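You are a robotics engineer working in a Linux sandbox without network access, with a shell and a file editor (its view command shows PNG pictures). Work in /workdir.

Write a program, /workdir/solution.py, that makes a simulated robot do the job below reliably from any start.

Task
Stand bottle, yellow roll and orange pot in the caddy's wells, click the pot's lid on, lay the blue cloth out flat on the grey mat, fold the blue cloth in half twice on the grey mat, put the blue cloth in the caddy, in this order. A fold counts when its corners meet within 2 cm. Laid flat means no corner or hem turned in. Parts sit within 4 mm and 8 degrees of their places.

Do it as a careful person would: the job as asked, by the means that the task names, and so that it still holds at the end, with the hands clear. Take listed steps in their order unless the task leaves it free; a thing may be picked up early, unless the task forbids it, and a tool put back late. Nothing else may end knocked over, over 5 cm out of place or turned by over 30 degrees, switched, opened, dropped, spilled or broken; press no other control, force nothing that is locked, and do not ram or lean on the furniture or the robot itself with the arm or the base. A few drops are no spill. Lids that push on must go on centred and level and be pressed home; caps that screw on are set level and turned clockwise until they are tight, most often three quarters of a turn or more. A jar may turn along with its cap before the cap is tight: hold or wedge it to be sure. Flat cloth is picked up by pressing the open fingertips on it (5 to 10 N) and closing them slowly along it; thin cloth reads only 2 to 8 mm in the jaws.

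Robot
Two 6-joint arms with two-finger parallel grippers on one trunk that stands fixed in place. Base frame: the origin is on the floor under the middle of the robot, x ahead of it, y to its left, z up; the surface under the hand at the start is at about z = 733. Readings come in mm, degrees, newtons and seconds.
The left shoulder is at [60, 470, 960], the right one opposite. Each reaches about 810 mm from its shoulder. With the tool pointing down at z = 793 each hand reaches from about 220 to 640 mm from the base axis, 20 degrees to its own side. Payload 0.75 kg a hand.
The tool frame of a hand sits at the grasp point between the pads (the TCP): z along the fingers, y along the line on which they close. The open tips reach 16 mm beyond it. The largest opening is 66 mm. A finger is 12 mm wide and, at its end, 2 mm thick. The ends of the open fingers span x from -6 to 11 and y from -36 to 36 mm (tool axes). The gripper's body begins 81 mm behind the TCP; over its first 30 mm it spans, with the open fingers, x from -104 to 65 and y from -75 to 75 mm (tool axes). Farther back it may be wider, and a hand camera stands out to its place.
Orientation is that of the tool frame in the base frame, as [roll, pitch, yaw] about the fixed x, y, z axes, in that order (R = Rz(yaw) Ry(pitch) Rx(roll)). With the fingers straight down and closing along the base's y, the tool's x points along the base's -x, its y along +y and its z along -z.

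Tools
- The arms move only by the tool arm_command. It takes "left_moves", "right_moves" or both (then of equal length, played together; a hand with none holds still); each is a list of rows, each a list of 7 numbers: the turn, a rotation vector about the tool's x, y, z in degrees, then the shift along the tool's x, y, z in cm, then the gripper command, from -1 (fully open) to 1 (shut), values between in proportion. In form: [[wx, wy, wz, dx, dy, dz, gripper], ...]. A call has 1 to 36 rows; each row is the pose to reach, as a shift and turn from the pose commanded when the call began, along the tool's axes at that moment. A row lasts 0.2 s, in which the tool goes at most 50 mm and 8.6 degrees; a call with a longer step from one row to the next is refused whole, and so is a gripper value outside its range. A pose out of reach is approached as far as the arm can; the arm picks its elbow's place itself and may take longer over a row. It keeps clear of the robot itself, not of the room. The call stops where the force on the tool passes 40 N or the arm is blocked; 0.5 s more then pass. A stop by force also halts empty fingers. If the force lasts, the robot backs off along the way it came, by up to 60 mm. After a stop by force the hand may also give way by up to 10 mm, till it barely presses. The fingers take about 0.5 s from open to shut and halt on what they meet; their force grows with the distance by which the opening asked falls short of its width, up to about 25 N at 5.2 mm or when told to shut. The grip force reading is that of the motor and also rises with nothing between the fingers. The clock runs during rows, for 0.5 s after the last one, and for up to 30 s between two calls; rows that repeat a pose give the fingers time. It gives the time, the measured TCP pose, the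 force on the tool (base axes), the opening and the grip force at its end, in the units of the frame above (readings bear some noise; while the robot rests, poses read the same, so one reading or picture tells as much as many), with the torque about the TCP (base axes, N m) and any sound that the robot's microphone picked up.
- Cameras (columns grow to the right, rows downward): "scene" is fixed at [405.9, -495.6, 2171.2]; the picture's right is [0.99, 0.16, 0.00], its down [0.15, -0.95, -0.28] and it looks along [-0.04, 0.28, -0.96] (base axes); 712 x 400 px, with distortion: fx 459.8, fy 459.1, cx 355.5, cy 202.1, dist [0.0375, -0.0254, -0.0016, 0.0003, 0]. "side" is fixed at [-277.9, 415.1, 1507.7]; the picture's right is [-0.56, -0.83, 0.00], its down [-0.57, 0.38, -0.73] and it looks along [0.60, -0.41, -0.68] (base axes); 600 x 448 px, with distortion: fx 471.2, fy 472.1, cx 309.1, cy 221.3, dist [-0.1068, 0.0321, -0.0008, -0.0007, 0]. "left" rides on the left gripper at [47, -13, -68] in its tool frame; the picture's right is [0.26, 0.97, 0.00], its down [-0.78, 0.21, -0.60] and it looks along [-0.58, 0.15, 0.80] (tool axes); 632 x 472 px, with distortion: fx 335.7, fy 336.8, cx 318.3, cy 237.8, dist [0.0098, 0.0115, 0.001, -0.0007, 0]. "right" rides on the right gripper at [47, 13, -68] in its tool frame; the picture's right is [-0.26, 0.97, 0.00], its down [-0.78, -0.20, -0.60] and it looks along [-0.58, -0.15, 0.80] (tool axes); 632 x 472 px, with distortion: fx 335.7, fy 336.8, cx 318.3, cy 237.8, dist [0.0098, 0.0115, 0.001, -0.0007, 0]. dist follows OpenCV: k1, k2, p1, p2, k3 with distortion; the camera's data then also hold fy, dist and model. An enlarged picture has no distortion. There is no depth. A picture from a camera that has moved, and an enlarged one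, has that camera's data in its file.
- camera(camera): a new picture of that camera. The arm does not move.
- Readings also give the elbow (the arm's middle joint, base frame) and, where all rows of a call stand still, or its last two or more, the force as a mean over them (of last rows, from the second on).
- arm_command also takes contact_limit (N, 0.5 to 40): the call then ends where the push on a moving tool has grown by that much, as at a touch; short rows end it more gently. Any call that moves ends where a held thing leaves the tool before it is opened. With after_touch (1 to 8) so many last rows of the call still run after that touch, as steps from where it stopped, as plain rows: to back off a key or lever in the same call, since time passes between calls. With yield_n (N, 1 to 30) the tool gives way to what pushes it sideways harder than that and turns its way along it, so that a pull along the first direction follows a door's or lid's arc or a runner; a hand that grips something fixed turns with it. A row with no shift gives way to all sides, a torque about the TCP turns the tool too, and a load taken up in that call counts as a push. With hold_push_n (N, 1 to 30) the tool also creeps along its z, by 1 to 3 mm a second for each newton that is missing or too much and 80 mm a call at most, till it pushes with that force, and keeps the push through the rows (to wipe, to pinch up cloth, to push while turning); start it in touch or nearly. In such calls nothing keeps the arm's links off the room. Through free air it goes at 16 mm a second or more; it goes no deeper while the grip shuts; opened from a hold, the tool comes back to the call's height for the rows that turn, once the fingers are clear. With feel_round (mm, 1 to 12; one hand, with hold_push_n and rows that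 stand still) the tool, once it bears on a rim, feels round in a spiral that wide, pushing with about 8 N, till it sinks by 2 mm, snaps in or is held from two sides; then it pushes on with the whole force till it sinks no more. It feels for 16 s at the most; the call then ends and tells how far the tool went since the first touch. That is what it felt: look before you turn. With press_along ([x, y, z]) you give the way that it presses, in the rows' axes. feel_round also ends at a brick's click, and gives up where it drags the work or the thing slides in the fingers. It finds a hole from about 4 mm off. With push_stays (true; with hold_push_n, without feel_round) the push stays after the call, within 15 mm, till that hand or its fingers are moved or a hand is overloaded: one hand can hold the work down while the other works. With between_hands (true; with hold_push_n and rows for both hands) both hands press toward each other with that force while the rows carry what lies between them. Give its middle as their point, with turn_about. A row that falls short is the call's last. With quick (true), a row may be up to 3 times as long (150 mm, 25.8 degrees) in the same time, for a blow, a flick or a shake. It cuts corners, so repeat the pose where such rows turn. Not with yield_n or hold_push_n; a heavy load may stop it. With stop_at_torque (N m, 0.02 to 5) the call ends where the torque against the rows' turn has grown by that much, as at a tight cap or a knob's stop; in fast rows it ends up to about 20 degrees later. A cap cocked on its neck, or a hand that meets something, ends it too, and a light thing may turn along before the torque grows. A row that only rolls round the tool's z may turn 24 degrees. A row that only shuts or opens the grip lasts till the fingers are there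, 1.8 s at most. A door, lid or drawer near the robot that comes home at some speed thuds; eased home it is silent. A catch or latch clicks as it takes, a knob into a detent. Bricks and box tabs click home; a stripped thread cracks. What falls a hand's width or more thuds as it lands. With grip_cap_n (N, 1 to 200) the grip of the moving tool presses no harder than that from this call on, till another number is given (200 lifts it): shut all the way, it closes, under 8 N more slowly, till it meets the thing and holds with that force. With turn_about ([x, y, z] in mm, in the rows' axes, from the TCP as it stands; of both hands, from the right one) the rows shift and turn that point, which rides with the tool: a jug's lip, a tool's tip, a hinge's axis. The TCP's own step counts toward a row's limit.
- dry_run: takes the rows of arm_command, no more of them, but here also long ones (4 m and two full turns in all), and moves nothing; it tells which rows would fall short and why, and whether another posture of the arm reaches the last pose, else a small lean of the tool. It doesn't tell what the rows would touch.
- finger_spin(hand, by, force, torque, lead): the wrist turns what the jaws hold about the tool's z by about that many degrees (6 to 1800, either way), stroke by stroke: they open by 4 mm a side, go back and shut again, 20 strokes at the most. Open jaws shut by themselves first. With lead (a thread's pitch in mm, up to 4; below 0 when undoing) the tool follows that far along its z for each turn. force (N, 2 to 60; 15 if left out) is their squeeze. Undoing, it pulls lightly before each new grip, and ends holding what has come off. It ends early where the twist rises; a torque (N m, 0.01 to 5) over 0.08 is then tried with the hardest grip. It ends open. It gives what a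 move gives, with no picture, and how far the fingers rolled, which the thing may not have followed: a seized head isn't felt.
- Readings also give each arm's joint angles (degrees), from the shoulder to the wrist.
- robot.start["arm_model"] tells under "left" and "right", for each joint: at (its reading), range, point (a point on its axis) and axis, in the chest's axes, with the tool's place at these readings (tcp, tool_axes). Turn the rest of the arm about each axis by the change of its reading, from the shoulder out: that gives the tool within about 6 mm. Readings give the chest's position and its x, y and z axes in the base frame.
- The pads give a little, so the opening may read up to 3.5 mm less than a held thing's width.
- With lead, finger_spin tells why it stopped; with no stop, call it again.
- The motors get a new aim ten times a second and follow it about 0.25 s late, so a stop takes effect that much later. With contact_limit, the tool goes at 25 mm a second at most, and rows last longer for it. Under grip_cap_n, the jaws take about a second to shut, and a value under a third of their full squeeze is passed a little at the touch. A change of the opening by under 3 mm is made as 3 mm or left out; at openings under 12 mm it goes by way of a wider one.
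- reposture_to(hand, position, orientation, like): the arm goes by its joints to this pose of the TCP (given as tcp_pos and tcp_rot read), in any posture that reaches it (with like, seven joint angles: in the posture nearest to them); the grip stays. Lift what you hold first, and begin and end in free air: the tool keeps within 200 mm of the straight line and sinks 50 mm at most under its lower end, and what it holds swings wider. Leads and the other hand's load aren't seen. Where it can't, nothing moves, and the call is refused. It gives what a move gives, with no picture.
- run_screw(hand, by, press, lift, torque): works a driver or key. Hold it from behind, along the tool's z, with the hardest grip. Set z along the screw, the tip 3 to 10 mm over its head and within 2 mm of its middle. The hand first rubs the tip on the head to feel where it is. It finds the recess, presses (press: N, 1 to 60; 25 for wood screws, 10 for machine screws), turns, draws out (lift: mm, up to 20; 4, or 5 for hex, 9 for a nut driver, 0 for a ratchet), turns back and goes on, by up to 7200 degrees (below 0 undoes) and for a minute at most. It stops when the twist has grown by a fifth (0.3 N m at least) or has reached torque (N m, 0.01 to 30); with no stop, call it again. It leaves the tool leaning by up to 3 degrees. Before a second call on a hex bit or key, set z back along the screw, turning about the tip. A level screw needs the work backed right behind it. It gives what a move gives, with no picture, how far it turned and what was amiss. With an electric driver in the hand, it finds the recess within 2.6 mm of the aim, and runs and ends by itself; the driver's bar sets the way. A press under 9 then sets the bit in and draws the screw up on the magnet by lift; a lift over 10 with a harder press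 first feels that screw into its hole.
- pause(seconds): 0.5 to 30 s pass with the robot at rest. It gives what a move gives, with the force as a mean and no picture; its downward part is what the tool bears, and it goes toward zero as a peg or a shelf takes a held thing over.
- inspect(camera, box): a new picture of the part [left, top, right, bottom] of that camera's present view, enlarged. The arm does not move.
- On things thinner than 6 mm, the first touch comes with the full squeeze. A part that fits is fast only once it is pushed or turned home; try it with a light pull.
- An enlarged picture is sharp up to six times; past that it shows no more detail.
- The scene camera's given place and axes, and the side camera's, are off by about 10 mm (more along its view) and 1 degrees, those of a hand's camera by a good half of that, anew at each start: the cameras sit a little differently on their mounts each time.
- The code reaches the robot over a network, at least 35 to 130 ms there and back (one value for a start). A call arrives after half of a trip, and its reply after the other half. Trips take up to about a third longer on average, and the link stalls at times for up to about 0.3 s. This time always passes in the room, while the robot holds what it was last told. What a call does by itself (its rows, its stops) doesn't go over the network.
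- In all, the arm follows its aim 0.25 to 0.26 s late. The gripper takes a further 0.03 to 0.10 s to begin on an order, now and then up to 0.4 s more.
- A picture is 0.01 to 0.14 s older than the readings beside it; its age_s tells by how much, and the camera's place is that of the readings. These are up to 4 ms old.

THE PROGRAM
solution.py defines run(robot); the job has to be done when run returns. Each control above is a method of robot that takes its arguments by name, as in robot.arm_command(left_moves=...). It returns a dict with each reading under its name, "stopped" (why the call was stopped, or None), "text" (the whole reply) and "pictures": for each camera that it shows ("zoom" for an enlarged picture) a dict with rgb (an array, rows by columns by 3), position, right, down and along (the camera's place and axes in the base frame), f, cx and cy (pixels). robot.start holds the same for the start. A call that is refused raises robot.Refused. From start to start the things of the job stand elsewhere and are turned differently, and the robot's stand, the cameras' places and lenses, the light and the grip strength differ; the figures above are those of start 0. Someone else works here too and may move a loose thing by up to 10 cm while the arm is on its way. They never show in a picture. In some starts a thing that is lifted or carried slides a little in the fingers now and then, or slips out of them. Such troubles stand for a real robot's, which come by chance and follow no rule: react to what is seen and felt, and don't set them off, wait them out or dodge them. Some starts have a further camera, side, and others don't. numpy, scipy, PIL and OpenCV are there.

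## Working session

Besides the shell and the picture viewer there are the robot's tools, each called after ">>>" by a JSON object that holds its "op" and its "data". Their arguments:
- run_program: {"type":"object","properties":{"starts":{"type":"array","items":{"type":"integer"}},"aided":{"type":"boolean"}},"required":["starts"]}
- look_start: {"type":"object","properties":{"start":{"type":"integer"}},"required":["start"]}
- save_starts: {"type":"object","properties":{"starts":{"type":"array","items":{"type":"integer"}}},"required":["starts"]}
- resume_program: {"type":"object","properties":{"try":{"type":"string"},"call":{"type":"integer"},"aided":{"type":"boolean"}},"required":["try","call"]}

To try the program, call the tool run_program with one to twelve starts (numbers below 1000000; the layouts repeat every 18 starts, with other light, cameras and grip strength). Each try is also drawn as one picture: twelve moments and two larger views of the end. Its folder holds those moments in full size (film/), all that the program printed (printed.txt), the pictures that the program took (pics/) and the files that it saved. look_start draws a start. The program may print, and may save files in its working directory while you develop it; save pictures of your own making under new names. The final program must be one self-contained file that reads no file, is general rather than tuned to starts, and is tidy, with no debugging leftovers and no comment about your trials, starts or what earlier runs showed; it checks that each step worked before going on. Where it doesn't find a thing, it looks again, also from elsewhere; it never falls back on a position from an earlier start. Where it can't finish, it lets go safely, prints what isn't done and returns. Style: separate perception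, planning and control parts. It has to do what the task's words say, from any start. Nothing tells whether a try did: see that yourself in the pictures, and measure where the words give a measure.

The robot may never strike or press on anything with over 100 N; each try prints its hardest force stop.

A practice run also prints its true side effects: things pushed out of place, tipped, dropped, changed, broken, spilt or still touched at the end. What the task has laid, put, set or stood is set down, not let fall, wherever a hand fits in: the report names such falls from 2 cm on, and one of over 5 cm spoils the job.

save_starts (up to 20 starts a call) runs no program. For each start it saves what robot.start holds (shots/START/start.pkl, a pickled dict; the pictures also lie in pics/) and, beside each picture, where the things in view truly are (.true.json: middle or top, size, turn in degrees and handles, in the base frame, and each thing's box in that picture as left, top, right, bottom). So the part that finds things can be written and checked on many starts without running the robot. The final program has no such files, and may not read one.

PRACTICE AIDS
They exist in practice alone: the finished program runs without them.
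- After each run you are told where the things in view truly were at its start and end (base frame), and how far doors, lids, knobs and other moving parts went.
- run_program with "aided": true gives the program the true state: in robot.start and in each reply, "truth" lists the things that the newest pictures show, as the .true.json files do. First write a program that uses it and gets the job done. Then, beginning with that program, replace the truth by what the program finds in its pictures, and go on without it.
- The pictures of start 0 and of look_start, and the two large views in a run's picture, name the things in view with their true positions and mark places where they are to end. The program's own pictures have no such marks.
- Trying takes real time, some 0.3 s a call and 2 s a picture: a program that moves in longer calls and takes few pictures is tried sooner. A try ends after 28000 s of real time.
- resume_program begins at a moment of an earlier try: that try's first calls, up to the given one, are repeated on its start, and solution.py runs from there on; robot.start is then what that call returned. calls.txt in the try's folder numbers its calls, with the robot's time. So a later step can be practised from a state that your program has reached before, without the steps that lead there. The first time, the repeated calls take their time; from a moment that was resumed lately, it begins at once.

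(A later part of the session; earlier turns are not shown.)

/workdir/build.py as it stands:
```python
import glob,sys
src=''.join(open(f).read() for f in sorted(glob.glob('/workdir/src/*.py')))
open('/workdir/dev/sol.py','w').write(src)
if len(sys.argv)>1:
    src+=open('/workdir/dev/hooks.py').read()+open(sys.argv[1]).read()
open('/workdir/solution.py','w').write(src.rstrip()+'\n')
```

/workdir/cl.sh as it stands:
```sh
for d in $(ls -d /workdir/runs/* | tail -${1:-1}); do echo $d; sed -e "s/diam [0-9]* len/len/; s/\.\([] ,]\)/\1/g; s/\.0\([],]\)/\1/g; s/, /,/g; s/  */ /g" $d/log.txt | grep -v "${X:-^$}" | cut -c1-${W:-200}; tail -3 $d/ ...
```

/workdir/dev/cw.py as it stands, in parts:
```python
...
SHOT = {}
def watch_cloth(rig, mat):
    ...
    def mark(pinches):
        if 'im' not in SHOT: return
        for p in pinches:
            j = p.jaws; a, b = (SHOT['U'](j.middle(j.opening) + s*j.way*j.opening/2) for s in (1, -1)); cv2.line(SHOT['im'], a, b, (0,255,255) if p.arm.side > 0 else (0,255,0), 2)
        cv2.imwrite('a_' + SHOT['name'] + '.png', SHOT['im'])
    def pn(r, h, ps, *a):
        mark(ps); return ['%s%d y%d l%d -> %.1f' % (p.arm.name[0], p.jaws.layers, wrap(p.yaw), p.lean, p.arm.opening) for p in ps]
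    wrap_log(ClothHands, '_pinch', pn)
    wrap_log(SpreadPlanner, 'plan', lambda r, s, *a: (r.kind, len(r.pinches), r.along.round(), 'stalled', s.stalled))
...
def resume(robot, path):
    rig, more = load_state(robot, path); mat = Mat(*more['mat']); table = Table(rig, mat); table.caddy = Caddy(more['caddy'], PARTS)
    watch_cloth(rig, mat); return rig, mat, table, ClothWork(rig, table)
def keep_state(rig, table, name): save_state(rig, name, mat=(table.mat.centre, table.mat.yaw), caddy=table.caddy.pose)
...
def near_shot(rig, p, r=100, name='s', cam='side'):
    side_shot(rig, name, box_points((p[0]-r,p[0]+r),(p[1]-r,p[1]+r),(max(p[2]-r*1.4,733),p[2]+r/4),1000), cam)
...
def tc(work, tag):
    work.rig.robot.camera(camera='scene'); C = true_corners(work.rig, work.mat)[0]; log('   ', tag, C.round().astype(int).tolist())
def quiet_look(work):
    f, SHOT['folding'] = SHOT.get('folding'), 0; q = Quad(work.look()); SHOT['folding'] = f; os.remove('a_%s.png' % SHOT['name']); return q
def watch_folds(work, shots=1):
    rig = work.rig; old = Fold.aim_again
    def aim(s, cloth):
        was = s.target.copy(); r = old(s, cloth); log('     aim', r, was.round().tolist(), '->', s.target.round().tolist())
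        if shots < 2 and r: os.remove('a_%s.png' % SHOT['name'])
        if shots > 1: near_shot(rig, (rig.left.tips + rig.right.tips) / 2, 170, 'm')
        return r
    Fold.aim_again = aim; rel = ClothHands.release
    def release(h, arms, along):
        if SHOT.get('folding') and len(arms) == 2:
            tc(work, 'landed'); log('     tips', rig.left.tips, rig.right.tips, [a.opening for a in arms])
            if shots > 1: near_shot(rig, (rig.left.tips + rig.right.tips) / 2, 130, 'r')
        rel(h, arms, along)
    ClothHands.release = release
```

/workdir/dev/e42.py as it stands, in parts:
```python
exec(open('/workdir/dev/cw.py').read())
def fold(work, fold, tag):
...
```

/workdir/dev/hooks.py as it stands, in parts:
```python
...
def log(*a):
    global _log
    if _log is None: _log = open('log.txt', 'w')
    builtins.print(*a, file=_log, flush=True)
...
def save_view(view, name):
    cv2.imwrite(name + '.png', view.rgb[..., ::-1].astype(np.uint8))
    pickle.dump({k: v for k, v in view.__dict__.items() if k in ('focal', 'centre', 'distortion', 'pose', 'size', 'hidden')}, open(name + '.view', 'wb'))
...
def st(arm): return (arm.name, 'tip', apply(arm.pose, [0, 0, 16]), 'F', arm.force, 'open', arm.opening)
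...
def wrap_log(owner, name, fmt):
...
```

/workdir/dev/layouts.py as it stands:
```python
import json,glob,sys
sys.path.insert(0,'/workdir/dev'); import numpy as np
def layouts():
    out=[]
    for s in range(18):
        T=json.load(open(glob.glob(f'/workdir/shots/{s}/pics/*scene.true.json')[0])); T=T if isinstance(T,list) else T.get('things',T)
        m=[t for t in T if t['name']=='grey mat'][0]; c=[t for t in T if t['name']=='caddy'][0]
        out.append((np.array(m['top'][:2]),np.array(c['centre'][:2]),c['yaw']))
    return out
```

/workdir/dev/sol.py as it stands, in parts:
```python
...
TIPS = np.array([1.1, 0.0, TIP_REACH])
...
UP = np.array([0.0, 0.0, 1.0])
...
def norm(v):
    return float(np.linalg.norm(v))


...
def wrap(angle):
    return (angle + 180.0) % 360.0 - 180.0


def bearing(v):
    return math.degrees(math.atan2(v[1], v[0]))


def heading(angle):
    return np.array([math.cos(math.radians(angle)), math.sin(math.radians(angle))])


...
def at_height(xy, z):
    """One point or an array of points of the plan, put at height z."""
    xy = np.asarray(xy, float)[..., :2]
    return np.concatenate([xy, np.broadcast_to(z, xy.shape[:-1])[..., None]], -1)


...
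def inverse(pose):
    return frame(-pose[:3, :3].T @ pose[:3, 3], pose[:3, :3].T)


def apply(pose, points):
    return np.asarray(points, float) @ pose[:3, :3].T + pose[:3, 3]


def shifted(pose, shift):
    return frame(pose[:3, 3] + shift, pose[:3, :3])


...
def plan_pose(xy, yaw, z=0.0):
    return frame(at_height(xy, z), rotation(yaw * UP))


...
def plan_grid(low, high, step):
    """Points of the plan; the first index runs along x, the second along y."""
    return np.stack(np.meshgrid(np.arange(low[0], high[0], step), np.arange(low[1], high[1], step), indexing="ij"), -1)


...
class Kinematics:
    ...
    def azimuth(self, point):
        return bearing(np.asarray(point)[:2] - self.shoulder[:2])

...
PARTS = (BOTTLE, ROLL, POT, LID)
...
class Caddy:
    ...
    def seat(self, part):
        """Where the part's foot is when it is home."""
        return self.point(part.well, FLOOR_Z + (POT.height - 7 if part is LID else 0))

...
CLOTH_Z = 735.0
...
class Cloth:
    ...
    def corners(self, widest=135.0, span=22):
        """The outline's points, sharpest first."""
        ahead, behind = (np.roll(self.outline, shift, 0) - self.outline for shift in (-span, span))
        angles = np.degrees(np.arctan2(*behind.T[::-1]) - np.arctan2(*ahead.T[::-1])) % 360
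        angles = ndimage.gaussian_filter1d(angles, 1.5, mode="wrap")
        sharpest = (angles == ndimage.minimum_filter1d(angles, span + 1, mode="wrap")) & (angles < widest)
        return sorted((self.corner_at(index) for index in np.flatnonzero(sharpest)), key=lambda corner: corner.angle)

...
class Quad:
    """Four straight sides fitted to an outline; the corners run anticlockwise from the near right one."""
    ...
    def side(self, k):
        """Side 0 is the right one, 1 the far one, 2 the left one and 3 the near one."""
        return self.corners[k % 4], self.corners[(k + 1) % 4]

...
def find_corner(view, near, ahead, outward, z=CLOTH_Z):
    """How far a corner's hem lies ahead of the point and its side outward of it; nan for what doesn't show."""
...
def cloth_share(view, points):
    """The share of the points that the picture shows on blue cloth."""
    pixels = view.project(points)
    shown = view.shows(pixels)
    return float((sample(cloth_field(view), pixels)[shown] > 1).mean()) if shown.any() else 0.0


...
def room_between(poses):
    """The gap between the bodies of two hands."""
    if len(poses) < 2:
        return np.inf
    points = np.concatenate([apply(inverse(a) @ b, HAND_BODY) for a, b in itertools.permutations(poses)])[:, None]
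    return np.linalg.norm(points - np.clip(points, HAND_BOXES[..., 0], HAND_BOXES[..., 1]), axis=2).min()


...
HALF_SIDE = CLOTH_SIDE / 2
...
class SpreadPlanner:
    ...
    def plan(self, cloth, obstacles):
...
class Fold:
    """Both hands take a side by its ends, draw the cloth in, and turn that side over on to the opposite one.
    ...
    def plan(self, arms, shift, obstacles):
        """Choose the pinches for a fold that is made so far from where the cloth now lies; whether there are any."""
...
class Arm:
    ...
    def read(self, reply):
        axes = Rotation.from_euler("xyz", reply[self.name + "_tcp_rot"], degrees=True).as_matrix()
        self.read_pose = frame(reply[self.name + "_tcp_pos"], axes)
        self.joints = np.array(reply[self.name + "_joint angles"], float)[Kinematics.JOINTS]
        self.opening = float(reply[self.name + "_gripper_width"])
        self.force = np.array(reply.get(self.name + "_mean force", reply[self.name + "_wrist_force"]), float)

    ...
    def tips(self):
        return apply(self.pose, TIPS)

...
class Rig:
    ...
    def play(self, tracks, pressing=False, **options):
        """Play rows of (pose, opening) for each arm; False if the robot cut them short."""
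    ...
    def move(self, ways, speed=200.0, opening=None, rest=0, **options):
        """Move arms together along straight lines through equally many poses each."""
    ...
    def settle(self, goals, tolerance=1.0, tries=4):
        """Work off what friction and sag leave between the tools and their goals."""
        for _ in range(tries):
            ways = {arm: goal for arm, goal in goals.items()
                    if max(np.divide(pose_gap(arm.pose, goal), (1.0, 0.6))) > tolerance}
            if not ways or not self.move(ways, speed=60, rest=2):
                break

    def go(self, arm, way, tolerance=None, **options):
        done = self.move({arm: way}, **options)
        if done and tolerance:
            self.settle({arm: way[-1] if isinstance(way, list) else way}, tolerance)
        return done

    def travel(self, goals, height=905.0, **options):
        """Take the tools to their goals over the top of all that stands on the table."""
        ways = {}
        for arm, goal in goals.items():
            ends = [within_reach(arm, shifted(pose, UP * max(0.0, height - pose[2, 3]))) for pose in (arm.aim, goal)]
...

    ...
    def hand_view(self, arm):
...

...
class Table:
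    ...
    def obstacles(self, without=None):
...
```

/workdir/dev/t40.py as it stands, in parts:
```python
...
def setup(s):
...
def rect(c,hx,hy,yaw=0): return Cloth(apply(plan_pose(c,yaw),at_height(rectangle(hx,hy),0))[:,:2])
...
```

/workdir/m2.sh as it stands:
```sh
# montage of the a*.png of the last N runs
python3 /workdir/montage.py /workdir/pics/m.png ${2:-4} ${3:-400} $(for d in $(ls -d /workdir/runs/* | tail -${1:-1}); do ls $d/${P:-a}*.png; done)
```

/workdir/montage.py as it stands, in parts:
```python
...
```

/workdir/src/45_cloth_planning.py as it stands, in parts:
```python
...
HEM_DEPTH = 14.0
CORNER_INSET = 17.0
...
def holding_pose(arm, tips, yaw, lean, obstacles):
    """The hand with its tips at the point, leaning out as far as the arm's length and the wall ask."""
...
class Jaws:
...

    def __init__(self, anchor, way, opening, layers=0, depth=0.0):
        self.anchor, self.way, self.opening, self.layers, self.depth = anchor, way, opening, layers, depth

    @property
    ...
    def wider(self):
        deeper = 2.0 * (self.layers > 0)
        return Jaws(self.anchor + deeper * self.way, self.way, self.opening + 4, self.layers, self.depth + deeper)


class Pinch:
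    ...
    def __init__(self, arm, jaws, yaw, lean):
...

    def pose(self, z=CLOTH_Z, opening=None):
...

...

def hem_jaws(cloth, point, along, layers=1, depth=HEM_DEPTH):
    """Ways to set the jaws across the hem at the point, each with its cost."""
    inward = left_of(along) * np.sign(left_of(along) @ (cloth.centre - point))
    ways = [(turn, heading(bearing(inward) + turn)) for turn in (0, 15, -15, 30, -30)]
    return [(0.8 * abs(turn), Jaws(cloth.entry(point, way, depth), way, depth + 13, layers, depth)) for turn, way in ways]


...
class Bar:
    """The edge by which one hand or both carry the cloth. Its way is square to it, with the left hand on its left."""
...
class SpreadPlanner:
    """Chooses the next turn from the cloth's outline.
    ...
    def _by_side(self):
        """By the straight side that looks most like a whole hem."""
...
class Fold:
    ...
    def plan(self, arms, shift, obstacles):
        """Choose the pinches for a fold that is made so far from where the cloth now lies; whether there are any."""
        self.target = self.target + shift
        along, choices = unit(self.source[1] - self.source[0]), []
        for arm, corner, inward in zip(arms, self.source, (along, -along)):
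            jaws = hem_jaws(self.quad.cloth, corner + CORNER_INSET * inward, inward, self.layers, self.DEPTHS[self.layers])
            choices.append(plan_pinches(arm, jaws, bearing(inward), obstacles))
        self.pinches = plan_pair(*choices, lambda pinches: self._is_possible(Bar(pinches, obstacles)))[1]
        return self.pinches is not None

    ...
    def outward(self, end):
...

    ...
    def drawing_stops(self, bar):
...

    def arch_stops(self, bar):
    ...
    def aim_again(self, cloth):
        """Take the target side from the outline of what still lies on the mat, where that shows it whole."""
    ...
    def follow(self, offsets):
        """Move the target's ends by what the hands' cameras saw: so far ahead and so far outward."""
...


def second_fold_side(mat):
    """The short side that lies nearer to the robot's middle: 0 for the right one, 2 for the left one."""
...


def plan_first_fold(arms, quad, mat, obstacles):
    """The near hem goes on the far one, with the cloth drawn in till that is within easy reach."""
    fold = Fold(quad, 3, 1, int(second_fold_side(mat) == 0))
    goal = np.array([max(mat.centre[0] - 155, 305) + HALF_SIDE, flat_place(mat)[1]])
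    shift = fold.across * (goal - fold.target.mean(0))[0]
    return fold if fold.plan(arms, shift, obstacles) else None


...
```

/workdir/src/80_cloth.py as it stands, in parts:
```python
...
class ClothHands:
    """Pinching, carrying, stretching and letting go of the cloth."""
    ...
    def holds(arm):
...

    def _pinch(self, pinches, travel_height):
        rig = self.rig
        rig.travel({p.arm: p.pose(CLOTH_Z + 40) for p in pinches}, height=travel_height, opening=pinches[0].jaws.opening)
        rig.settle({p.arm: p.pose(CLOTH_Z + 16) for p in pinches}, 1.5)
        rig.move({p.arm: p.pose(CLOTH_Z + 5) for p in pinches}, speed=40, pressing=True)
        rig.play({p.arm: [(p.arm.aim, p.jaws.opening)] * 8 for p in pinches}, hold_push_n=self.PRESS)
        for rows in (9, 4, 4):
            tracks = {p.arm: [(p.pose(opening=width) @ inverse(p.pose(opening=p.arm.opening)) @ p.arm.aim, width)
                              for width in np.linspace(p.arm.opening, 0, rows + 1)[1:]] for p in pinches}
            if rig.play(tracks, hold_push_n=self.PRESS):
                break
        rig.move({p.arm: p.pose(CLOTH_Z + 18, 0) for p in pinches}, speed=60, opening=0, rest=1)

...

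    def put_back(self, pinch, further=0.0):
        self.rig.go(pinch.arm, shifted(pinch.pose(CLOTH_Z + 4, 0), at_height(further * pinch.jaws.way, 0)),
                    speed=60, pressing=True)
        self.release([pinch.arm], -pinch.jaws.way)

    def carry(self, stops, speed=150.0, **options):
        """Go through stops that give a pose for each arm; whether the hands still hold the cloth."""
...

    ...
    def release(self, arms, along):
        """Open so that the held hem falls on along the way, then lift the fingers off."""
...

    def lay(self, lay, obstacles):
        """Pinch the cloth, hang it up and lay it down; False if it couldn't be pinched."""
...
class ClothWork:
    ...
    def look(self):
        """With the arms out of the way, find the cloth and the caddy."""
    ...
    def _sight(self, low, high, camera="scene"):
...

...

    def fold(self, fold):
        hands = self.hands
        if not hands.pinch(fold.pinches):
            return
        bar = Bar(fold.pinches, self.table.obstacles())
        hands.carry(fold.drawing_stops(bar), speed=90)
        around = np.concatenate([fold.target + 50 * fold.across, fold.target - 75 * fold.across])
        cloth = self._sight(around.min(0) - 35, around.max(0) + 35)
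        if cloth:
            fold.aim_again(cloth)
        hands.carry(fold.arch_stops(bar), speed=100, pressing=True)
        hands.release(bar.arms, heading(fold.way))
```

```bash
cd /workdir/dev && cat > t42.py <<'EOF'
from t40 import *
import sol
for s in map(int,sys.argv[1:]):
    rig,mat,table=setup(s); ob=table.obstacles(); print('layout',s,mat.centre,'bottle',table.caddy.seat(PARTS[0])[:2],'roll',table.caddy.seat(PARTS[1])[:2])
    for k in (0,2):
      sg=1-k
      if sg*mat.centre[1]<-50: continue
      for yaw in (0,8,16,24):
        hx=73*math.cos(math.radians(yaw))+146.5*math.sin(math.radians(yaw)); hy=73*math.sin(math.radians(yaw))+146.5*math.cos(math.radians(yaw)); out=[]
        for dx in (0,25,50):
          for dy in (8,23):
            c=np.array([max(mat.centre[0]-185+12,285)+hx+dx, mat.centre[1]+sg*(185-hy-dy)])
            f=Fold(Quad(rect(c,73,146.5,-sg*yaw)),k,2,int(k==0)); shift=-f.across*np.clip(f.target[:,1].mean()*np.sign(f.across[1])-55,0,HALF_SIDE-10)
            ok=f.plan(rig.arms,shift,ob); p=ok and f.pinches[k//2]
            out.append('%3d/%2d'%(abs(wrap(p.yaw+sg*yaw)),p.lean) if ok else '     -')
        print(' k',k,'yaw',yaw,*out,flush=True)
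EOF
(python3 t42.py 0 6 4 > /tmp/o1 &) ; python3 t42.py 12 16; sleep 5; cat /tmp/o1
```

```text
layout 12 [425. -21.] bottle [ 497. -267.] roll [ 535. -408.]
 k 0 yaw 0      -      -      -      -      -      -
 k 0 yaw 8      -      -      -      -      -      -
 k 0 yaw 16      -      -  29/32      -  30/36      -
 k 0 yaw 24      -      -  15/28      -  14/32  29/32
 k 2 yaw 0      -      -  30/28      -  30/28  30/36
 k 2 yaw 8      -      -      -      -  15/36  29/28
 k 2 yaw 16      -      -      -      - 150/-20 150/-24
 k 2 yaw 24      -      -  15/32  15/32   0/36   0/36
layout 16 [525. -21.] bottle [ 544. -269.] roll [ 660. -360.]
 k 0 yaw 0      -      -      -      -      -      -
 k 0 yaw 8      -      -      -      -      -      -
 k 0 yaw 16  30/36      -      -      -      -      -
 k 0 yaw 24  14/36      -  29/32      -      -      -
 k 2 yaw 0  30/32      -  30/36      -      -      -
 k 2 yaw 8  30/28  29/32  30/32  29/36  30/36      -
 k 2 yaw 16  15/28  15/36  15/32  30/32  30/28  30/36
 k 2 yaw 24 165/-20 164/-24   0/32  14/28      -      -
layout 0 [425.  29.] bottle [ 447. -235.] roll [ 561. -328.]
 k 0 yaw 0      -      -  30/28  30/28  30/24  30/32
 k 0 yaw 8      -      -      -      -  14/28  29/28
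 k 0 yaw 16      -      - 149/-12      -   0/36  14/28
 k 0 yaw 24      -  30/24   0/28  15/32   0/28 165/-20
 k 2 yaw 0      -      -      -      -      -      -
 k 2 yaw 8      -      -      -      -      -      -
 k 2 yaw 16      -      -  30/32      -      -      -
 k 2 yaw 24      -      -  15/32  29/36  14/36  29/36
layout 6 [475.  29.] bottle [ 406. -213.] roll [ 552. -195.]
 k 0 yaw 0  30/28      -  30/24  30/32  30/28      -
 k 0 yaw 8  15/28      -  14/32  30/32      -      -
 k 0 yaw 16      -      -  14/32      -  15/36      -
 k 0 yaw 24  30/32      -   0/32      -   0/36      -
 k 2 yaw 0      -      -      -      -      -      -
 k 2 yaw 8      -      -      -      -      -      -
 k 2 yaw 16  30/32      -  30/36      -      -      -
 k 2 yaw 24  29/36  29/36  15/36  30/32  30/36  29/36
layout 4 [425. -71.] bottle [ 403. -535.] roll [ 321. -413.]
 k 2 yaw 0      -      -   0/24  15/28   0/32  15/28
 k 2 yaw 8      -      -   0/28   0/28   0/24   0/28
```

```bash
cd /workdir && python3 - <<'EOF'
p='src/80_cloth.py'; s=open(p).read()
a=s.index('    def _pinch(self'); b=s.index('    def put_back')
s=s[:a]+'''    def _pinch(self, pinch):
        rig, arm = self.rig, pinch.arm
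        rig.go(arm, pinch.pose(CLOTH_Z + 16), tolerance=1.5, opening=pinch.jaws.opening, rest=1)
        rig.go(arm, pinch.pose(CLOTH_Z + 5), speed=40, pressing=True)
        push = dict(hold_push_n=self.PRESS, press_along=(-arm.command[2, :3]).tolist())
        rig.play({arm: [(arm.aim, pinch.jaws.opening)] * 8}, **push)
        for rows in (9, 4, 4):
            start = inverse(pinch.pose(opening=arm.opening)) @ arm.aim
            if rig.play({arm: [(pinch.pose(opening=width) @ start, width) for width in np.linspace(arm.opening, 0, rows + 1)[1:]]}, **push):
                break
        rig.go(arm, pinch.pose(CLOTH_Z + 18, 0), speed=60, opening=0, rest=1)

    def _left_behind(self, pinch):
        """Whether a lower layer still lies where the jaws have swept the hem away."""
        jaws = pinch.jaws
        self.rig.settle({pinch.arm: pinch.pose(CLOTH_Z + 18, 0)}, 3)
        patch = plan_grid((3, -7), (jaws.depth - 8, 7), 1.0).reshape(-1, 2)
        return cloth_share(self.rig.hand_view(pinch.arm), apply(plan_pose(jaws.edge, bearing(jaws.way), CLOTH_Z), at_height(patch, 0))) > 0.4

    def _take(self, pinch, attempts):
        for _ in range(attempts):
            self._pinch(pinch)
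            if not self.holds(pinch.arm):
                pinch.jaws = pinch.jaws.wider()
            elif pinch.jaws.loose and self._left_behind(pinch):
                self.put_back(pinch, 8.0)
            else:
                return True
        return False

    def pinch(self, pinches, attempts=3):
        """Take hold with each hand in turn; where one of them can't, all let go."""
        self.rig.travel({p.arm: p.pose(CLOTH_Z + 40) for p in pinches}, height=880, opening=pinches[0].jaws.opening)
        if all(self._take(p, attempts) for p in sorted(pinches, key=lambda p: not p.jaws.loose)):
            return True
        for p in pinches:
            if self.holds(p.arm):
                self.put_back(p)
        return False

'''+s[b:]
a=s.index('    def fold(self, fold):')
s=s[:a]+'''    def _follow(self, fold, bar):
        """Let the fold's target follow the corners that the hands' cameras see; how far they have gone."""
        offsets = np.array([find_corner(self.rig.hand_view(arm), fold.target[end], heading(fold.way), fold.outward(end))
                            for end, arm in enumerate(bar.arms)])
        fold.follow(offsets)
        return np.nan_to_num(offsets)

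    def fold(self, fold):
        """Make the fold, lifting it off and laying it anew while it drags the lower layer along; whether it came out even."""
        hands = self.hands
        if not hands.pinch(fold.pinches):
            return False
        bar = Bar(fold.pinches, self.table.obstacles())
        hands.carry(fold.drawing_stops(bar), speed=90)
        around = np.concatenate([fold.target + 50 * fold.across, fold.target - 75 * fold.across])
        cloth = self._sight(around.min(0) - 35, around.max(0) + 35)
        if cloth:
            fold.aim_again(cloth)
        for again in range(4):
            if again:
                hands.carry(fold.arch_stops(bar)[-2::-1], speed=100, pressing=True)
            hands.carry(fold.arch_stops(bar)[:-1], speed=100, pressing=True)
            aside = self._follow(fold, bar)[fold.end, 1]
            hands.carry(fold.arch_stops(bar)[-1:], speed=60, pressing=True)
            dragged = self._follow(fold, bar)[:, 0]
            if dragged.max() < 4 and abs(aside) < 6:
                break
            fold.lifts += 0.6 * np.maximum(dragged, 0)
        hands.release(bar.arms, heading(fold.way))
        return dragged.max() < 8
'''
open(p,'w').write(s)
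p='src/45_cloth_planning.py'; s=open(p).read()
s=s.replace('''    def __init__(self, anchor, way, opening, layers=0, depth=0.0):
        self.anchor, self.way, self.opening, self.layers, self.depth = anchor, way, opening, layers, depth
''','''    def __init__(self, anchor, way, opening, layers=0, depth=0.0, loose=False):
        self.anchor, self.way, self.opening = anchor, way, opening
        self.layers, self.depth, self.loose = layers, depth, loose
''').replace("self.layers, self.depth + deeper)","self.layers, self.depth + deeper, self.loose)")
s=s.replace("def hem_jaws(cloth, point, along, layers=1, depth=HEM_DEPTH):","def hem_jaws(cloth, point, along, layers=1, depth=HEM_DEPTH, loose=False):").replace("depth + 13, layers, depth))","depth + 13, layers, depth, loose))")
s=s.replace('''        for arm, corner, inward in zip(arms, self.source, (along, -along)):
            jaws = hem_jaws(self.quad.cloth, corner + CORNER_INSET * inward, inward, self.layers, self.DEPTHS[self.layers])
''','''        for end, (arm, corner, inward) in enumerate(zip(arms, self.source, (along, -along))):
            jaws = hem_jaws(self.quad.cloth, corner + CORNER_INSET * inward, inward, self.layers,
                            self.DEPTHS[self.layers], self.layers == 2 and end == self.end)
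''')
open(p,'w').write(s)
p='dev/cw.py'; s=open(p).read()
s=s.replace('''    def pn(r, h, ps, *a):
        mark(ps); return ['%s%d y%d l%d -> %.1f' % (p.arm.name[0], p.jaws.layers, wrap(p.yaw), p.lean, p.arm.opening) for p in ps]
''','''    def pn(r, h, p):
        mark([p]); return ['%s%d y%d l%d -> %.1f' % (p.arm.name[0], p.jaws.layers, wrap(p.yaw), p.lean, p.arm.opening), p.arm.tips - at_height(p.jaws.anchor, CLOTH_Z+18)]
    wrap_log(None, 'cloth_share', lambda r, v, *a: (save_view(v, 'p_%03d' % rig.robot.n), '%.2f' % r)[1:])
''')
a=s.index('def watch_folds')
s=s[:a]+'''def watch_folds(work, shots=1):
    rig = work.rig; old = Fold.aim_again
    def aim(s, cloth):
        was = s.target.copy(); old(s, cloth); log('     aim', (s.target - was).round().tolist(), '->', s.target.round().tolist())
        if shots < 2: os.remove('a_%s.png' % SHOT['name'])
        if shots > 1: near_shot(rig, (rig.left.tips + rig.right.tips) / 2, 170, 'm')
    Fold.aim_again = aim
    wrap_log(None, 'find_corner', lambda r, v, *a: save_view(v, 'c_%03d' % rig.robot.n))
    wrap_log(ClothWork, '_follow', lambda r, w, f, bar: (rig.robot.n, r.tolist(), 'lifts', f.lifts, 'tgt', f.target.round().tolist(), 'tips', [a.tips.round().tolist() for a in bar.arms]))
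'''
open(p,'w').write(s)
EOF
cat > dev/e43.py <<'EOF'
exec(open('/workdir/dev/cw.py').read())
def slide(work,q,ob,turn,push):
    rig,mat=work.rig,work.mat; c=q.corners.mean(0); a,b=q.side(3); yaw=bearing(b-a)+90
    goal=np.array([max(mat.centre[0]-170,290)+HALF_SIDE,mat.centre[1]/2]); offs=(75,-105)
    def poses(s,z):
        y=yaw+s*(turn-yaw); m=c+s*(goal-c); out={}
        for arm,o,l in zip(rig.arms,offs,(18,6)):
            p=at_height(m+o*(1+.02*s)*heading(y+90),z); out[arm]=holding_pose(arm,p,y+45,l*heading(arm.kinematics.azimuth(p)),ob)
        return out
    rig.travel(poses(0,CLOTH_Z+40),height=880,opening=0); rig.move(poses(0,CLOTH_Z+20),rest=1); rig.settle(poses(0,CLOTH_Z+20),1.5)
    rig.move(poses(0,CLOTH_Z+5),speed=40,pressing=True)
    rig.play({a:[(a.aim,0)]*8 for a in rig.arms},hold_push_n=push); log('down',[st(a) for a in rig.arms]); tc(work,'down')
    base={a:a.aim[:3,3]-poses(0,0)[a][:3,3] for a in rig.arms}
    for s0 in (0,.5):
        P=[poses(s,0) for s in np.linspace(s0,s0+.5,13)[1:]]; base={a:a.aim[:3,3]-poses(s0,0)[a][:3,3] for a in rig.arms}
        ok=rig.play({a:[(shifted(p[a],UP*base[a][2]),0) for p in P] for a in rig.arms},hold_push_n=push)
        log('slid',ok,[(a.tips-apply(P[-1][a],TIPS),a.force) for a in rig.arms]); tc(work,'slid'); near_shot(rig,at_height(goal,800),190,'s')
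    rig.move({a:shifted(a.pose,45*UP) for a in rig.arms},speed=60)
def run(robot):
    rig,mat,table,work=resume(robot,'/workdir/runs/035_start2/flat.pkl'); watch_folds(work,0); ob=table.obstacles()
    pl=SpreadPlanner(rig.arms,mat); pl.cloth,pl.obstacles=quiet_look(work).cloth,ob; pl.stalled=1; work.hands.lay(pl._by_side(),ob)
    q=quiet_look(work); SHOT['folding']=1
    work.fold(plan_first_fold(rig.arms,q,mat,ob)); q=Quad(work.look()); keep_state(rig,table,'fold1')
    slide(work,q,ob,-90,3); q=Quad(work.look()); near_shot(rig,at_height(q.cloth.centre,745),170)
    f=Fold(q,3,2,1); goal=max(mat.centre[0]-155,305)+HALF_SIDE
    log(f.plan(rig.arms,f.across*(goal-f.target.mean(0)[0]),ob)); work.fold(f); c=work.look(); near_shot(rig,at_height(c.centre,745),110)
EOF
python3 build.py dev/e43.py
```

```text
(no output)
```

>>> {"op": "resume_program", "data": {"try": "035_start2", "call": 573, "aided": true}}

```text
start 2: the program ran to its end; ended at 859 s after 121 calls; force stops 0; side effects: none; picture: runs/055_start2/film.png
truly, at the start (base frame, mm): caddy middle [476.0, -285.0, 745.0], turned 93.0 degrees; small cleaner bottle middle [351.0, 305.0, 782.0], turned 11.0 degrees; bag roll middle [495.0, 275.0, 772.0], turned 150.0 degrees; shard pot middle [299.0, 460.0, 760.0], turned 9.0 degrees; shard pot lid middle [477.0, 379.0, 743.0], turned 96.0 degrees; blue cloth middle [643.0, 373.0, 747.0], its own corners [[682.0, 446.0, 731.0], [636.0, 381.0, 731.0], [554.0, 298.0, 731.0], [687.0, 349.0, 731.0]], 20% lying open; grey mat top [475.0, 29.0, 733.0], turned -90.0 degrees; caddy top [511.0, -283.0, 734.0], turned 93.0 degrees
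truly, at the end (base frame, mm): caddy middle [476.0, -283.0, 745.0], turned 92.0 degrees; small cleaner bottle middle [381.0, -357.0, 786.0], turned 50.0 degrees; bag roll middle [376.0, -209.0, 776.0], turned 84.0 degrees; shard pot middle [377.0, -281.0, 764.0], turned -44.0 degrees; shard pot lid middle [377.0, -281.0, 801.0], turned 94.0 degrees; blue cloth middle [393.0, 86.0, 738.0], its own corners [[295.0, -30.0, 736.0], [283.0, -27.0, 733.0], [367.0, 249.0, 731.0], [420.0, 209.0, 734.0]], 50% lying open; grey mat top [475.0, 29.0, 733.0], turned -90.0 degrees; caddy top [511.0, -282.0, 734.0], turned 92.0 degrees
```

```bash
cd /workdir && bash cl.sh 1; bash m2.sh 1 5 340
```

```text
/workdir/runs/055_start2
LOOK 576 0.97 spread 0.98 len [287 282 296 296] skew 4 blunt [5.2 1.3 2.7 0.6] wav 3.5 c [-17 13]
 ._pinch l1 y-85 l4 -> 1.9 [ 0.1 6.8 -8.3]
 ._pinch r1 y94 l4 -> 2.6 [ -1.2 -4.3 -10.7]
LOOK 600 0.97 spread 0.99 len [293 288 292 292] skew 2 blunt [1 9.6 5.4 4.1] wav 3.4 c [-20 21]
 ._pinch l1 y-89 l4 -> 0.9 [-3.3 5.2 -7.8]
 ._pinch r1 y90 l4 -> 1.0 [ 0.2 -7 -11.2]
LOOK 613 0.77 spread 0.38 len [107 293 120 294] skew 3 blunt [ 0.4 10.1 6.3 -0 ] wav 3.8 c [-64 34] gaps [237 377 263 281 356 256] [[262,-73,881],[457,-77,747],[471,202,734],[262,189,882]]
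 aim [[8,9],[-8,12]] -> [[475,202],[462,-84]]
 ._follow 616 [[12.25,3],[0,0]] lifts [0 0] tgt [[487,204],[462,-84]] tips [[445,200,764],[435,-64,765]]
 ._follow 619 [[11.25,-2],[-12.5,-3]] lifts [0 0] tgt [[498,201],[449,-79]] tips [[471,199,740],[450,-62,740]]
 ._follow 623 [[10.5,2.5],[-3.5,0]] lifts [6.8 0 ] tgt [[509,202],[446,-79]] tips [[468,199,766],[426,-60,764]]
 ._follow 626 [[16.5,1],[-1.5,-2.5]] lifts [6.8 0 ] tgt [[525,199],[445,-76]] tips [[492,197,740],[438,-58,741]]
 ._follow 630 [[5.5,0.5],[3.5,0]] lifts [16.6 0 ] tgt [[531,198],[448,-77]] tips [[495,195,768],[423,-57,765]]
 ._follow 633 [[10.5,3.5],[-1,-3.5]] lifts [16.6 0 ] tgt [[542,198],[448,-73]] tips [[513,195,739],[441,-57,740]]
 .carry LOST 0.7 0.9
 ._follow 637 [[1,1.5],[6,-1.5]] lifts [22.9 0 ] tgt [[543,200],[455,-74]] tips [[511,194,769],[429,-54,765]]
 ._follow 640 [[5.5,6.5],[0,0]] lifts [22.9 0 ] tgt [[550,204],[455,-74]] tips [[526,196,739],[449,-55,741]]
LOOK 644 0.51 spread 0.51 len [148 300 149 301] skew 2 blunt [ 3.1 6.3 10.5 -0.2] wav 6.1 c [-38 63] gaps [ 12 278 281 287 290 18] [[460,-59,748],[459,-68,740],[552,202,734],[539,210,744]]
saved fold1 at call 644 real 141
down [('left','tip',array([466.4,162.3,737 ]),'F',array([-2 , 1.3, 3.2]),'open',0.0),('right','tip',array([405.3, -6.4,736.1]),'F',array([-2,-3, 4]),'open',0.0)]
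 down [[460,-59,747],[458,-67,740],[554,203,734],[541,210,744]]
 [text] 653 ["left hand out of reach,approached as far as the arm can: row 2 (row 2: the arm can't take that pose from this posture; short by 4.0 mm and 2.0 degrees)"]
slid False [(array([ 58.5,-26.6,375.1]),array([ 0.9,-3.9, 5.2])),(array([ 97.3, 92.3,418.2]),array([3.3,5.8,4.5]))]
 slid [[448,-62,745],[451,-68,740],[542,207,734],[527,214,744]]
 [text] 656 ["left hand out of reach,approached as far as the arm can: row 1 (row 1: the arm can't take that pose from this posture; short by 11.0 mm and 8.0 degrees)"]
slid False [(array([ 54.4, 22.5,359.3]),array([ 1.1,-4.8, 4.8])),(array([ 95 , 67.7,415.9]),array([3.9,6.1,4.9]))]
 slid [[439,-62,746],[443,-68,740],[541,206,734],[527,213,744]]
LOOK 662 0.51 spread 0.50 len [145 300 149 297] skew 5 blunt [ 3.3 5.9 9.5 -0.2] wav 5.8 c [-56 58] gaps [ 9 284 285 289 290 18] [[439,-65,745],[442,-71,739],[533,202,734],[519,208,744]]
True
 ._pinch r2 y72 l4 -> 2.6 [ 4.5 -9.6 -15.8]
 .cloth_share 0.00
 ._pinch l2 y-107 l0 -> 2.2 [ -2.9 2.5 -11.9]
LOOK 683 0.13 gaps [ 20 285 285 286 289 35] [[249,-22,756],[235,-18,742],[341,247,752],[354,240,784]]
 ._follow 686 [[0,0],[-35,-2.25]] lifts [0 0] tgt [[516,216],[389,-56]] tips [[468,206,765],[388,-43,768]]
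 ._follow 689 [[0,0],[-1,7]] lifts [0 0] tgt [[516,216],[385,-62]] tips [[481,202,743],[373,-31,748]]
LOOK 693 0.5 spread 0.49 len [140 278 164 289] skew 6 blunt [ 6.2 28.8 11.7 12.6] wav 16.7 c [-86 57] gaps [ 13 288 270 289 273 66] [[296,-30,736],[284,-27,733],[369,247,731],[421,207,734]]
```

View /workdir/pics/m.png

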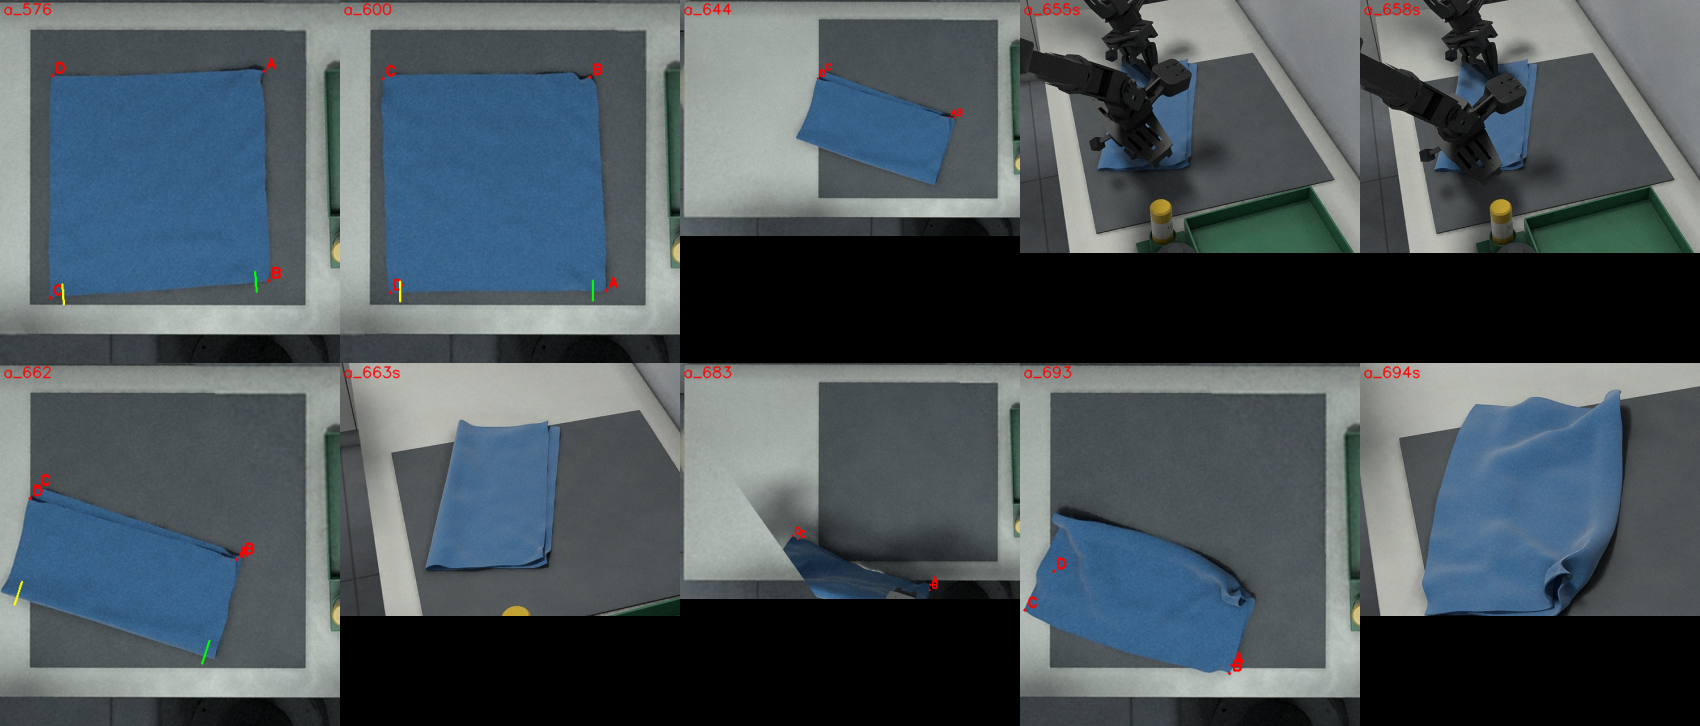

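```bash
cd /workdir && P=c_6[123] bash m2.sh 1 6 290; sed -n 600,612p runs/055_start2/calls.txt | cut -c1-220
```

```text
600 736.4 s inspect
601 739.4 s arm_command
602 740.4 s arm_command
603 741.5 s arm_command
604 743.7 s arm_command
605 746.1 s arm_command
606 747.4 s arm_command
607 748.4 s arm_command
608 749.5 s arm_command
609 751.7 s arm_command
610 754.6 s arm_command
611 755.9 s arm_command
612 758.7 s arm_command
```

View /workdir/pics/m.png

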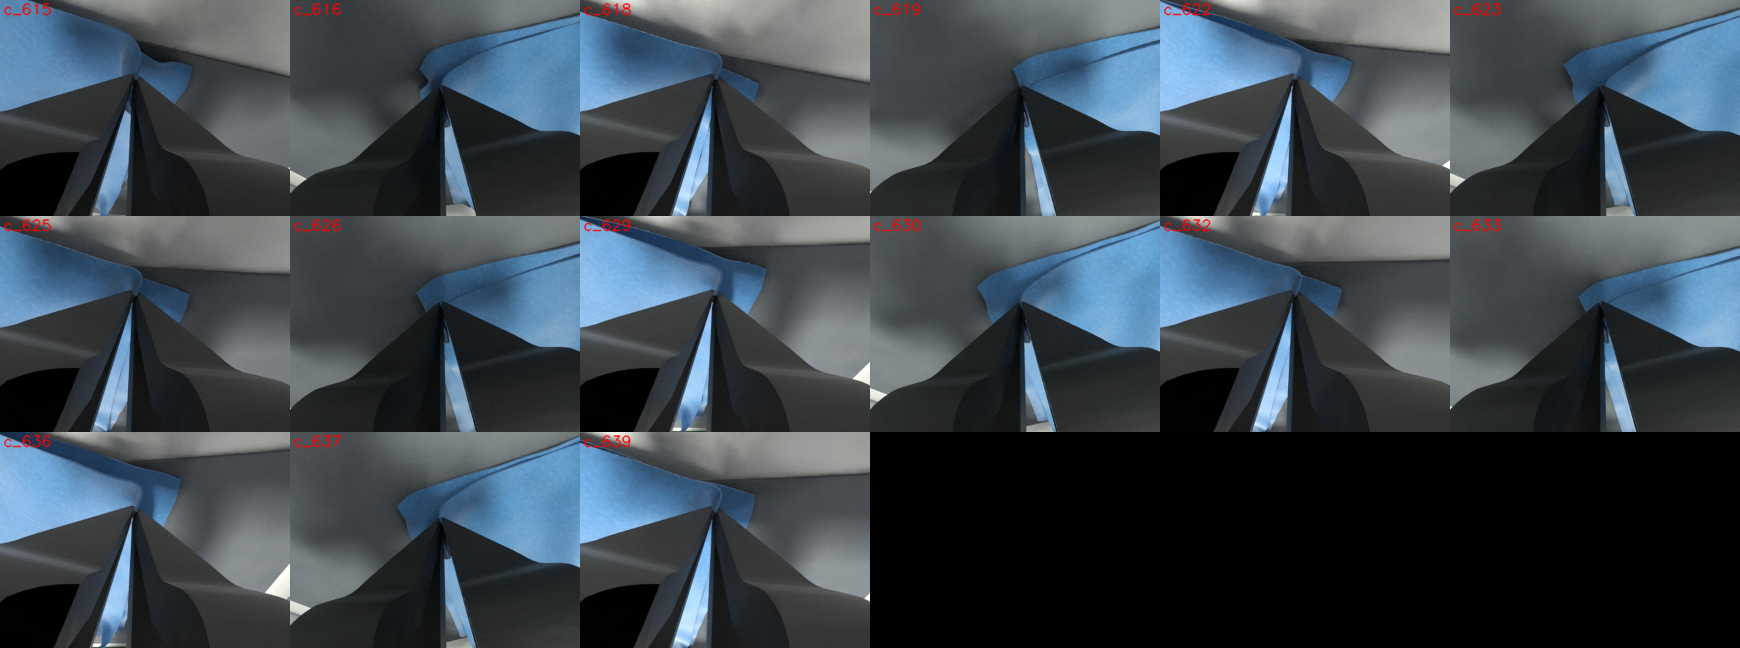

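```bash
cd /workdir && python3 - <<'EOF'
p='src/80_cloth.py'; s=open(p).read()
s=s.replace('''        push = dict(hold_push_n=self.PRESS, press_along=(-arm.command[2, :3]).tolist())
        rig.play({arm: [(arm.aim, pinch.jaws.opening)] * 8}, **push)
''','''        rig.play({arm: [(arm.aim, pinch.jaws.opening)] * 8}, hold_push_n=self.PRESS)
''').replace('''            if rig.play({arm: [(pinch.pose(opening=width) @ start, width) for width in np.linspace(arm.opening, 0, rows + 1)[1:]]}, **push):
''','''            track = [(pinch.pose(opening=width) @ start, width) for width in np.linspace(arm.opening, 0, rows + 1)[1:]]
            if rig.play({arm: track}, hold_push_n=self.PRESS):
''')
s=s.replace('''            if dragged.max() < 4 and abs(aside) < 6:
                break
            fold.lifts += 0.6 * np.maximum(dragged, 0)
''','''            if dragged.mean() < 4 and abs(aside) < 6:
                break
            fold.lifts += 0.6 * max(dragged.mean(), 0)
''')
open(p,'w').write(s)
p='src/45_cloth_planning.py'; s=open(p).read()
s=s.replace('''    fold = Fold(quad, 3, 1, int(second_fold_side(mat) == 0))
''','''    near_right, far_right, far_left, near_left = quad.corners
    fold = Fold(quad, 3, 1, int(norm(far_left - near_right) < norm(far_right - near_left)))
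''')
open(p,'w').write(s)
EOF
cat > dev/e43.py <<'EOF'
exec(open('/workdir/dev/cw.py').read())
def slide(work,q,ob,turn,push):
    rig,mat=work.rig,work.mat; c=q.corners.mean(0); a,b=q.side(3); yaw=bearing(b-a)+90; sg=np.sign(turn)
    goal=np.array([max(mat.centre[0]-170,290)+HALF_SIDE,mat.centre[1]/2]); offs=(75,-105) if sg<0 else (105,-75)
    def poses(s,z):
        y=yaw+s*(turn-yaw); m=c+s*(goal-c); out={}
        for arm,o in zip(rig.arms,offs):
            p=at_height(m+o*(1+.02*s)*heading(y+90),z); out[arm]=holding_pose(arm,p,y-45*sg-arm.side*45,(18 if abs(o)<90 else 6)*heading(arm.kinematics.azimuth(p)),ob)
        return out
    rig.travel(poses(0,CLOTH_Z+40),height=880,opening=0); rig.move(poses(0,CLOTH_Z+20),rest=1); rig.settle(poses(0,CLOTH_Z+20),1.5)
    rig.move(poses(0,CLOTH_Z+5),speed=40,pressing=True)
    rig.play({a:[(a.aim,0)]*8 for a in rig.arms},hold_push_n=push); log('down',[(a.tips-apply(poses(0,735)[a],TIPS),a.force) for a in rig.arms]); tc(work,'down')
    for s0 in (0,.5):
        P=[poses(s,CLOTH_Z) for s in np.linspace(s0,s0+.5,13)[1:]]; base={a:a.tips[2]-CLOTH_Z for a in rig.arms}; log('room',min(room_between(list(p.values())) for p in P))
        ok=rig.play({a:[(shifted(p[a],UP*base[a]),0) for p in P] for a in rig.arms},hold_push_n=push)
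        log('slid',ok,[(a.tips-apply(P[-1][a],TIPS),a.force) for a in rig.arms]); tc(work,'slid'); near_shot(rig,at_height(goal,800),190,'s')
    rig.move({a:shifted(a.pose,45*UP) for a in rig.arms},speed=60)
def run(robot):
    rig,mat,table,work=resume(robot,'/workdir/runs/035_start2/flat.pkl'); watch_folds(work,0); ob=table.obstacles()
    pl=SpreadPlanner(rig.arms,mat); pl.cloth,pl.obstacles=quiet_look(work).cloth,ob; pl.stalled=1; work.hands.lay(pl._by_side(),ob)
    q=quiet_look(work); SHOT['folding']=1; T=[]
    old=ClothHands._pinch
    def pn(h,p):
        play=rig.play; T.clear()
        def pl(*a,**k): r=play(*a,**k); T.append((p.arm.tips-apply(p.pose(opening=p.arm.opening),TIPS)).round().astype(int).tolist()); return r
        rig.play=pl; old(h,p); del rig.play; log('   phases',T); tc(work,'pinched')
    ClothHands._pinch=pn
    f=plan_first_fold(rig.arms,q,mat,ob); log('end',f.end,q.corners.round().tolist()); work.fold(f); q=Quad(work.look()); keep_state(rig,table,'fold1')
    slide(work,q,ob,-90 if f.end else 90,3); q=Quad(work.look()); near_shot(rig,at_height(q.cloth.centre,745),170)
    if q.lengths[3]>200: return
    f=Fold(q,3,2,f.end); goal=max(mat.centre[0]-155,305)+HALF_SIDE
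    log(f.plan(rig.arms,f.across*(goal-f.target.mean(0)[0]),ob)); work.fold(f); c=work.look(); near_shot(rig,at_height(c.centre,745),110)
EOF
python3 build.py dev/e43.py
```

```text
(no output)
```

>>> {"op": "resume_program", "data": {"try": "035_start2", "call": 573, "aided": true}}

```text
start 2: the program ran to its end; ended at 871 s after 133 calls; force stops 0; side effects: none; picture: runs/056_start2/film.png
truly, at the start (base frame, mm): caddy middle [476.0, -285.0, 745.0], turned 93.0 degrees; small cleaner bottle middle [351.0, 305.0, 782.0], turned 11.0 degrees; bag roll middle [495.0, 275.0, 772.0], turned 150.0 degrees; shard pot middle [299.0, 460.0, 760.0], turned 9.0 degrees; shard pot lid middle [477.0, 379.0, 743.0], turned 96.0 degrees; blue cloth middle [643.0, 373.0, 747.0], its own corners [[682.0, 446.0, 731.0], [636.0, 381.0, 731.0], [554.0, 298.0, 731.0], [687.0, 349.0, 731.0]], 20% lying open; grey mat top [475.0, 29.0, 733.0], turned -90.0 degrees; caddy top [511.0, -283.0, 734.0], turned 93.0 degrees
truly, at the end (base frame, mm): caddy middle [476.0, -283.0, 745.0], turned 92.0 degrees; small cleaner bottle middle [381.0, -357.0, 786.0], turned 50.0 degrees; bag roll middle [376.0, -209.0, 776.0], turned 84.0 degrees; shard pot middle [377.0, -281.0, 764.0], turned -44.0 degrees; shard pot lid middle [377.0, -281.0, 801.0], turned 94.0 degrees; blue cloth middle [454.0, -25.0, 743.0], its own corners [[500.0, 56.0, 739.0], [500.0, 57.0, 736.0], [459.0, 16.0, 757.0], [461.0, 23.0, 757.0]], 21% lying open; grey mat top [475.0, 29.0, 733.0], turned -90.0 degrees; caddy top [511.0, -282.0, 734.0], turned 92.0 degrees; blue tablet carton middle [268.0, -555.0, 738.0], turned 3.0 degrees
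```

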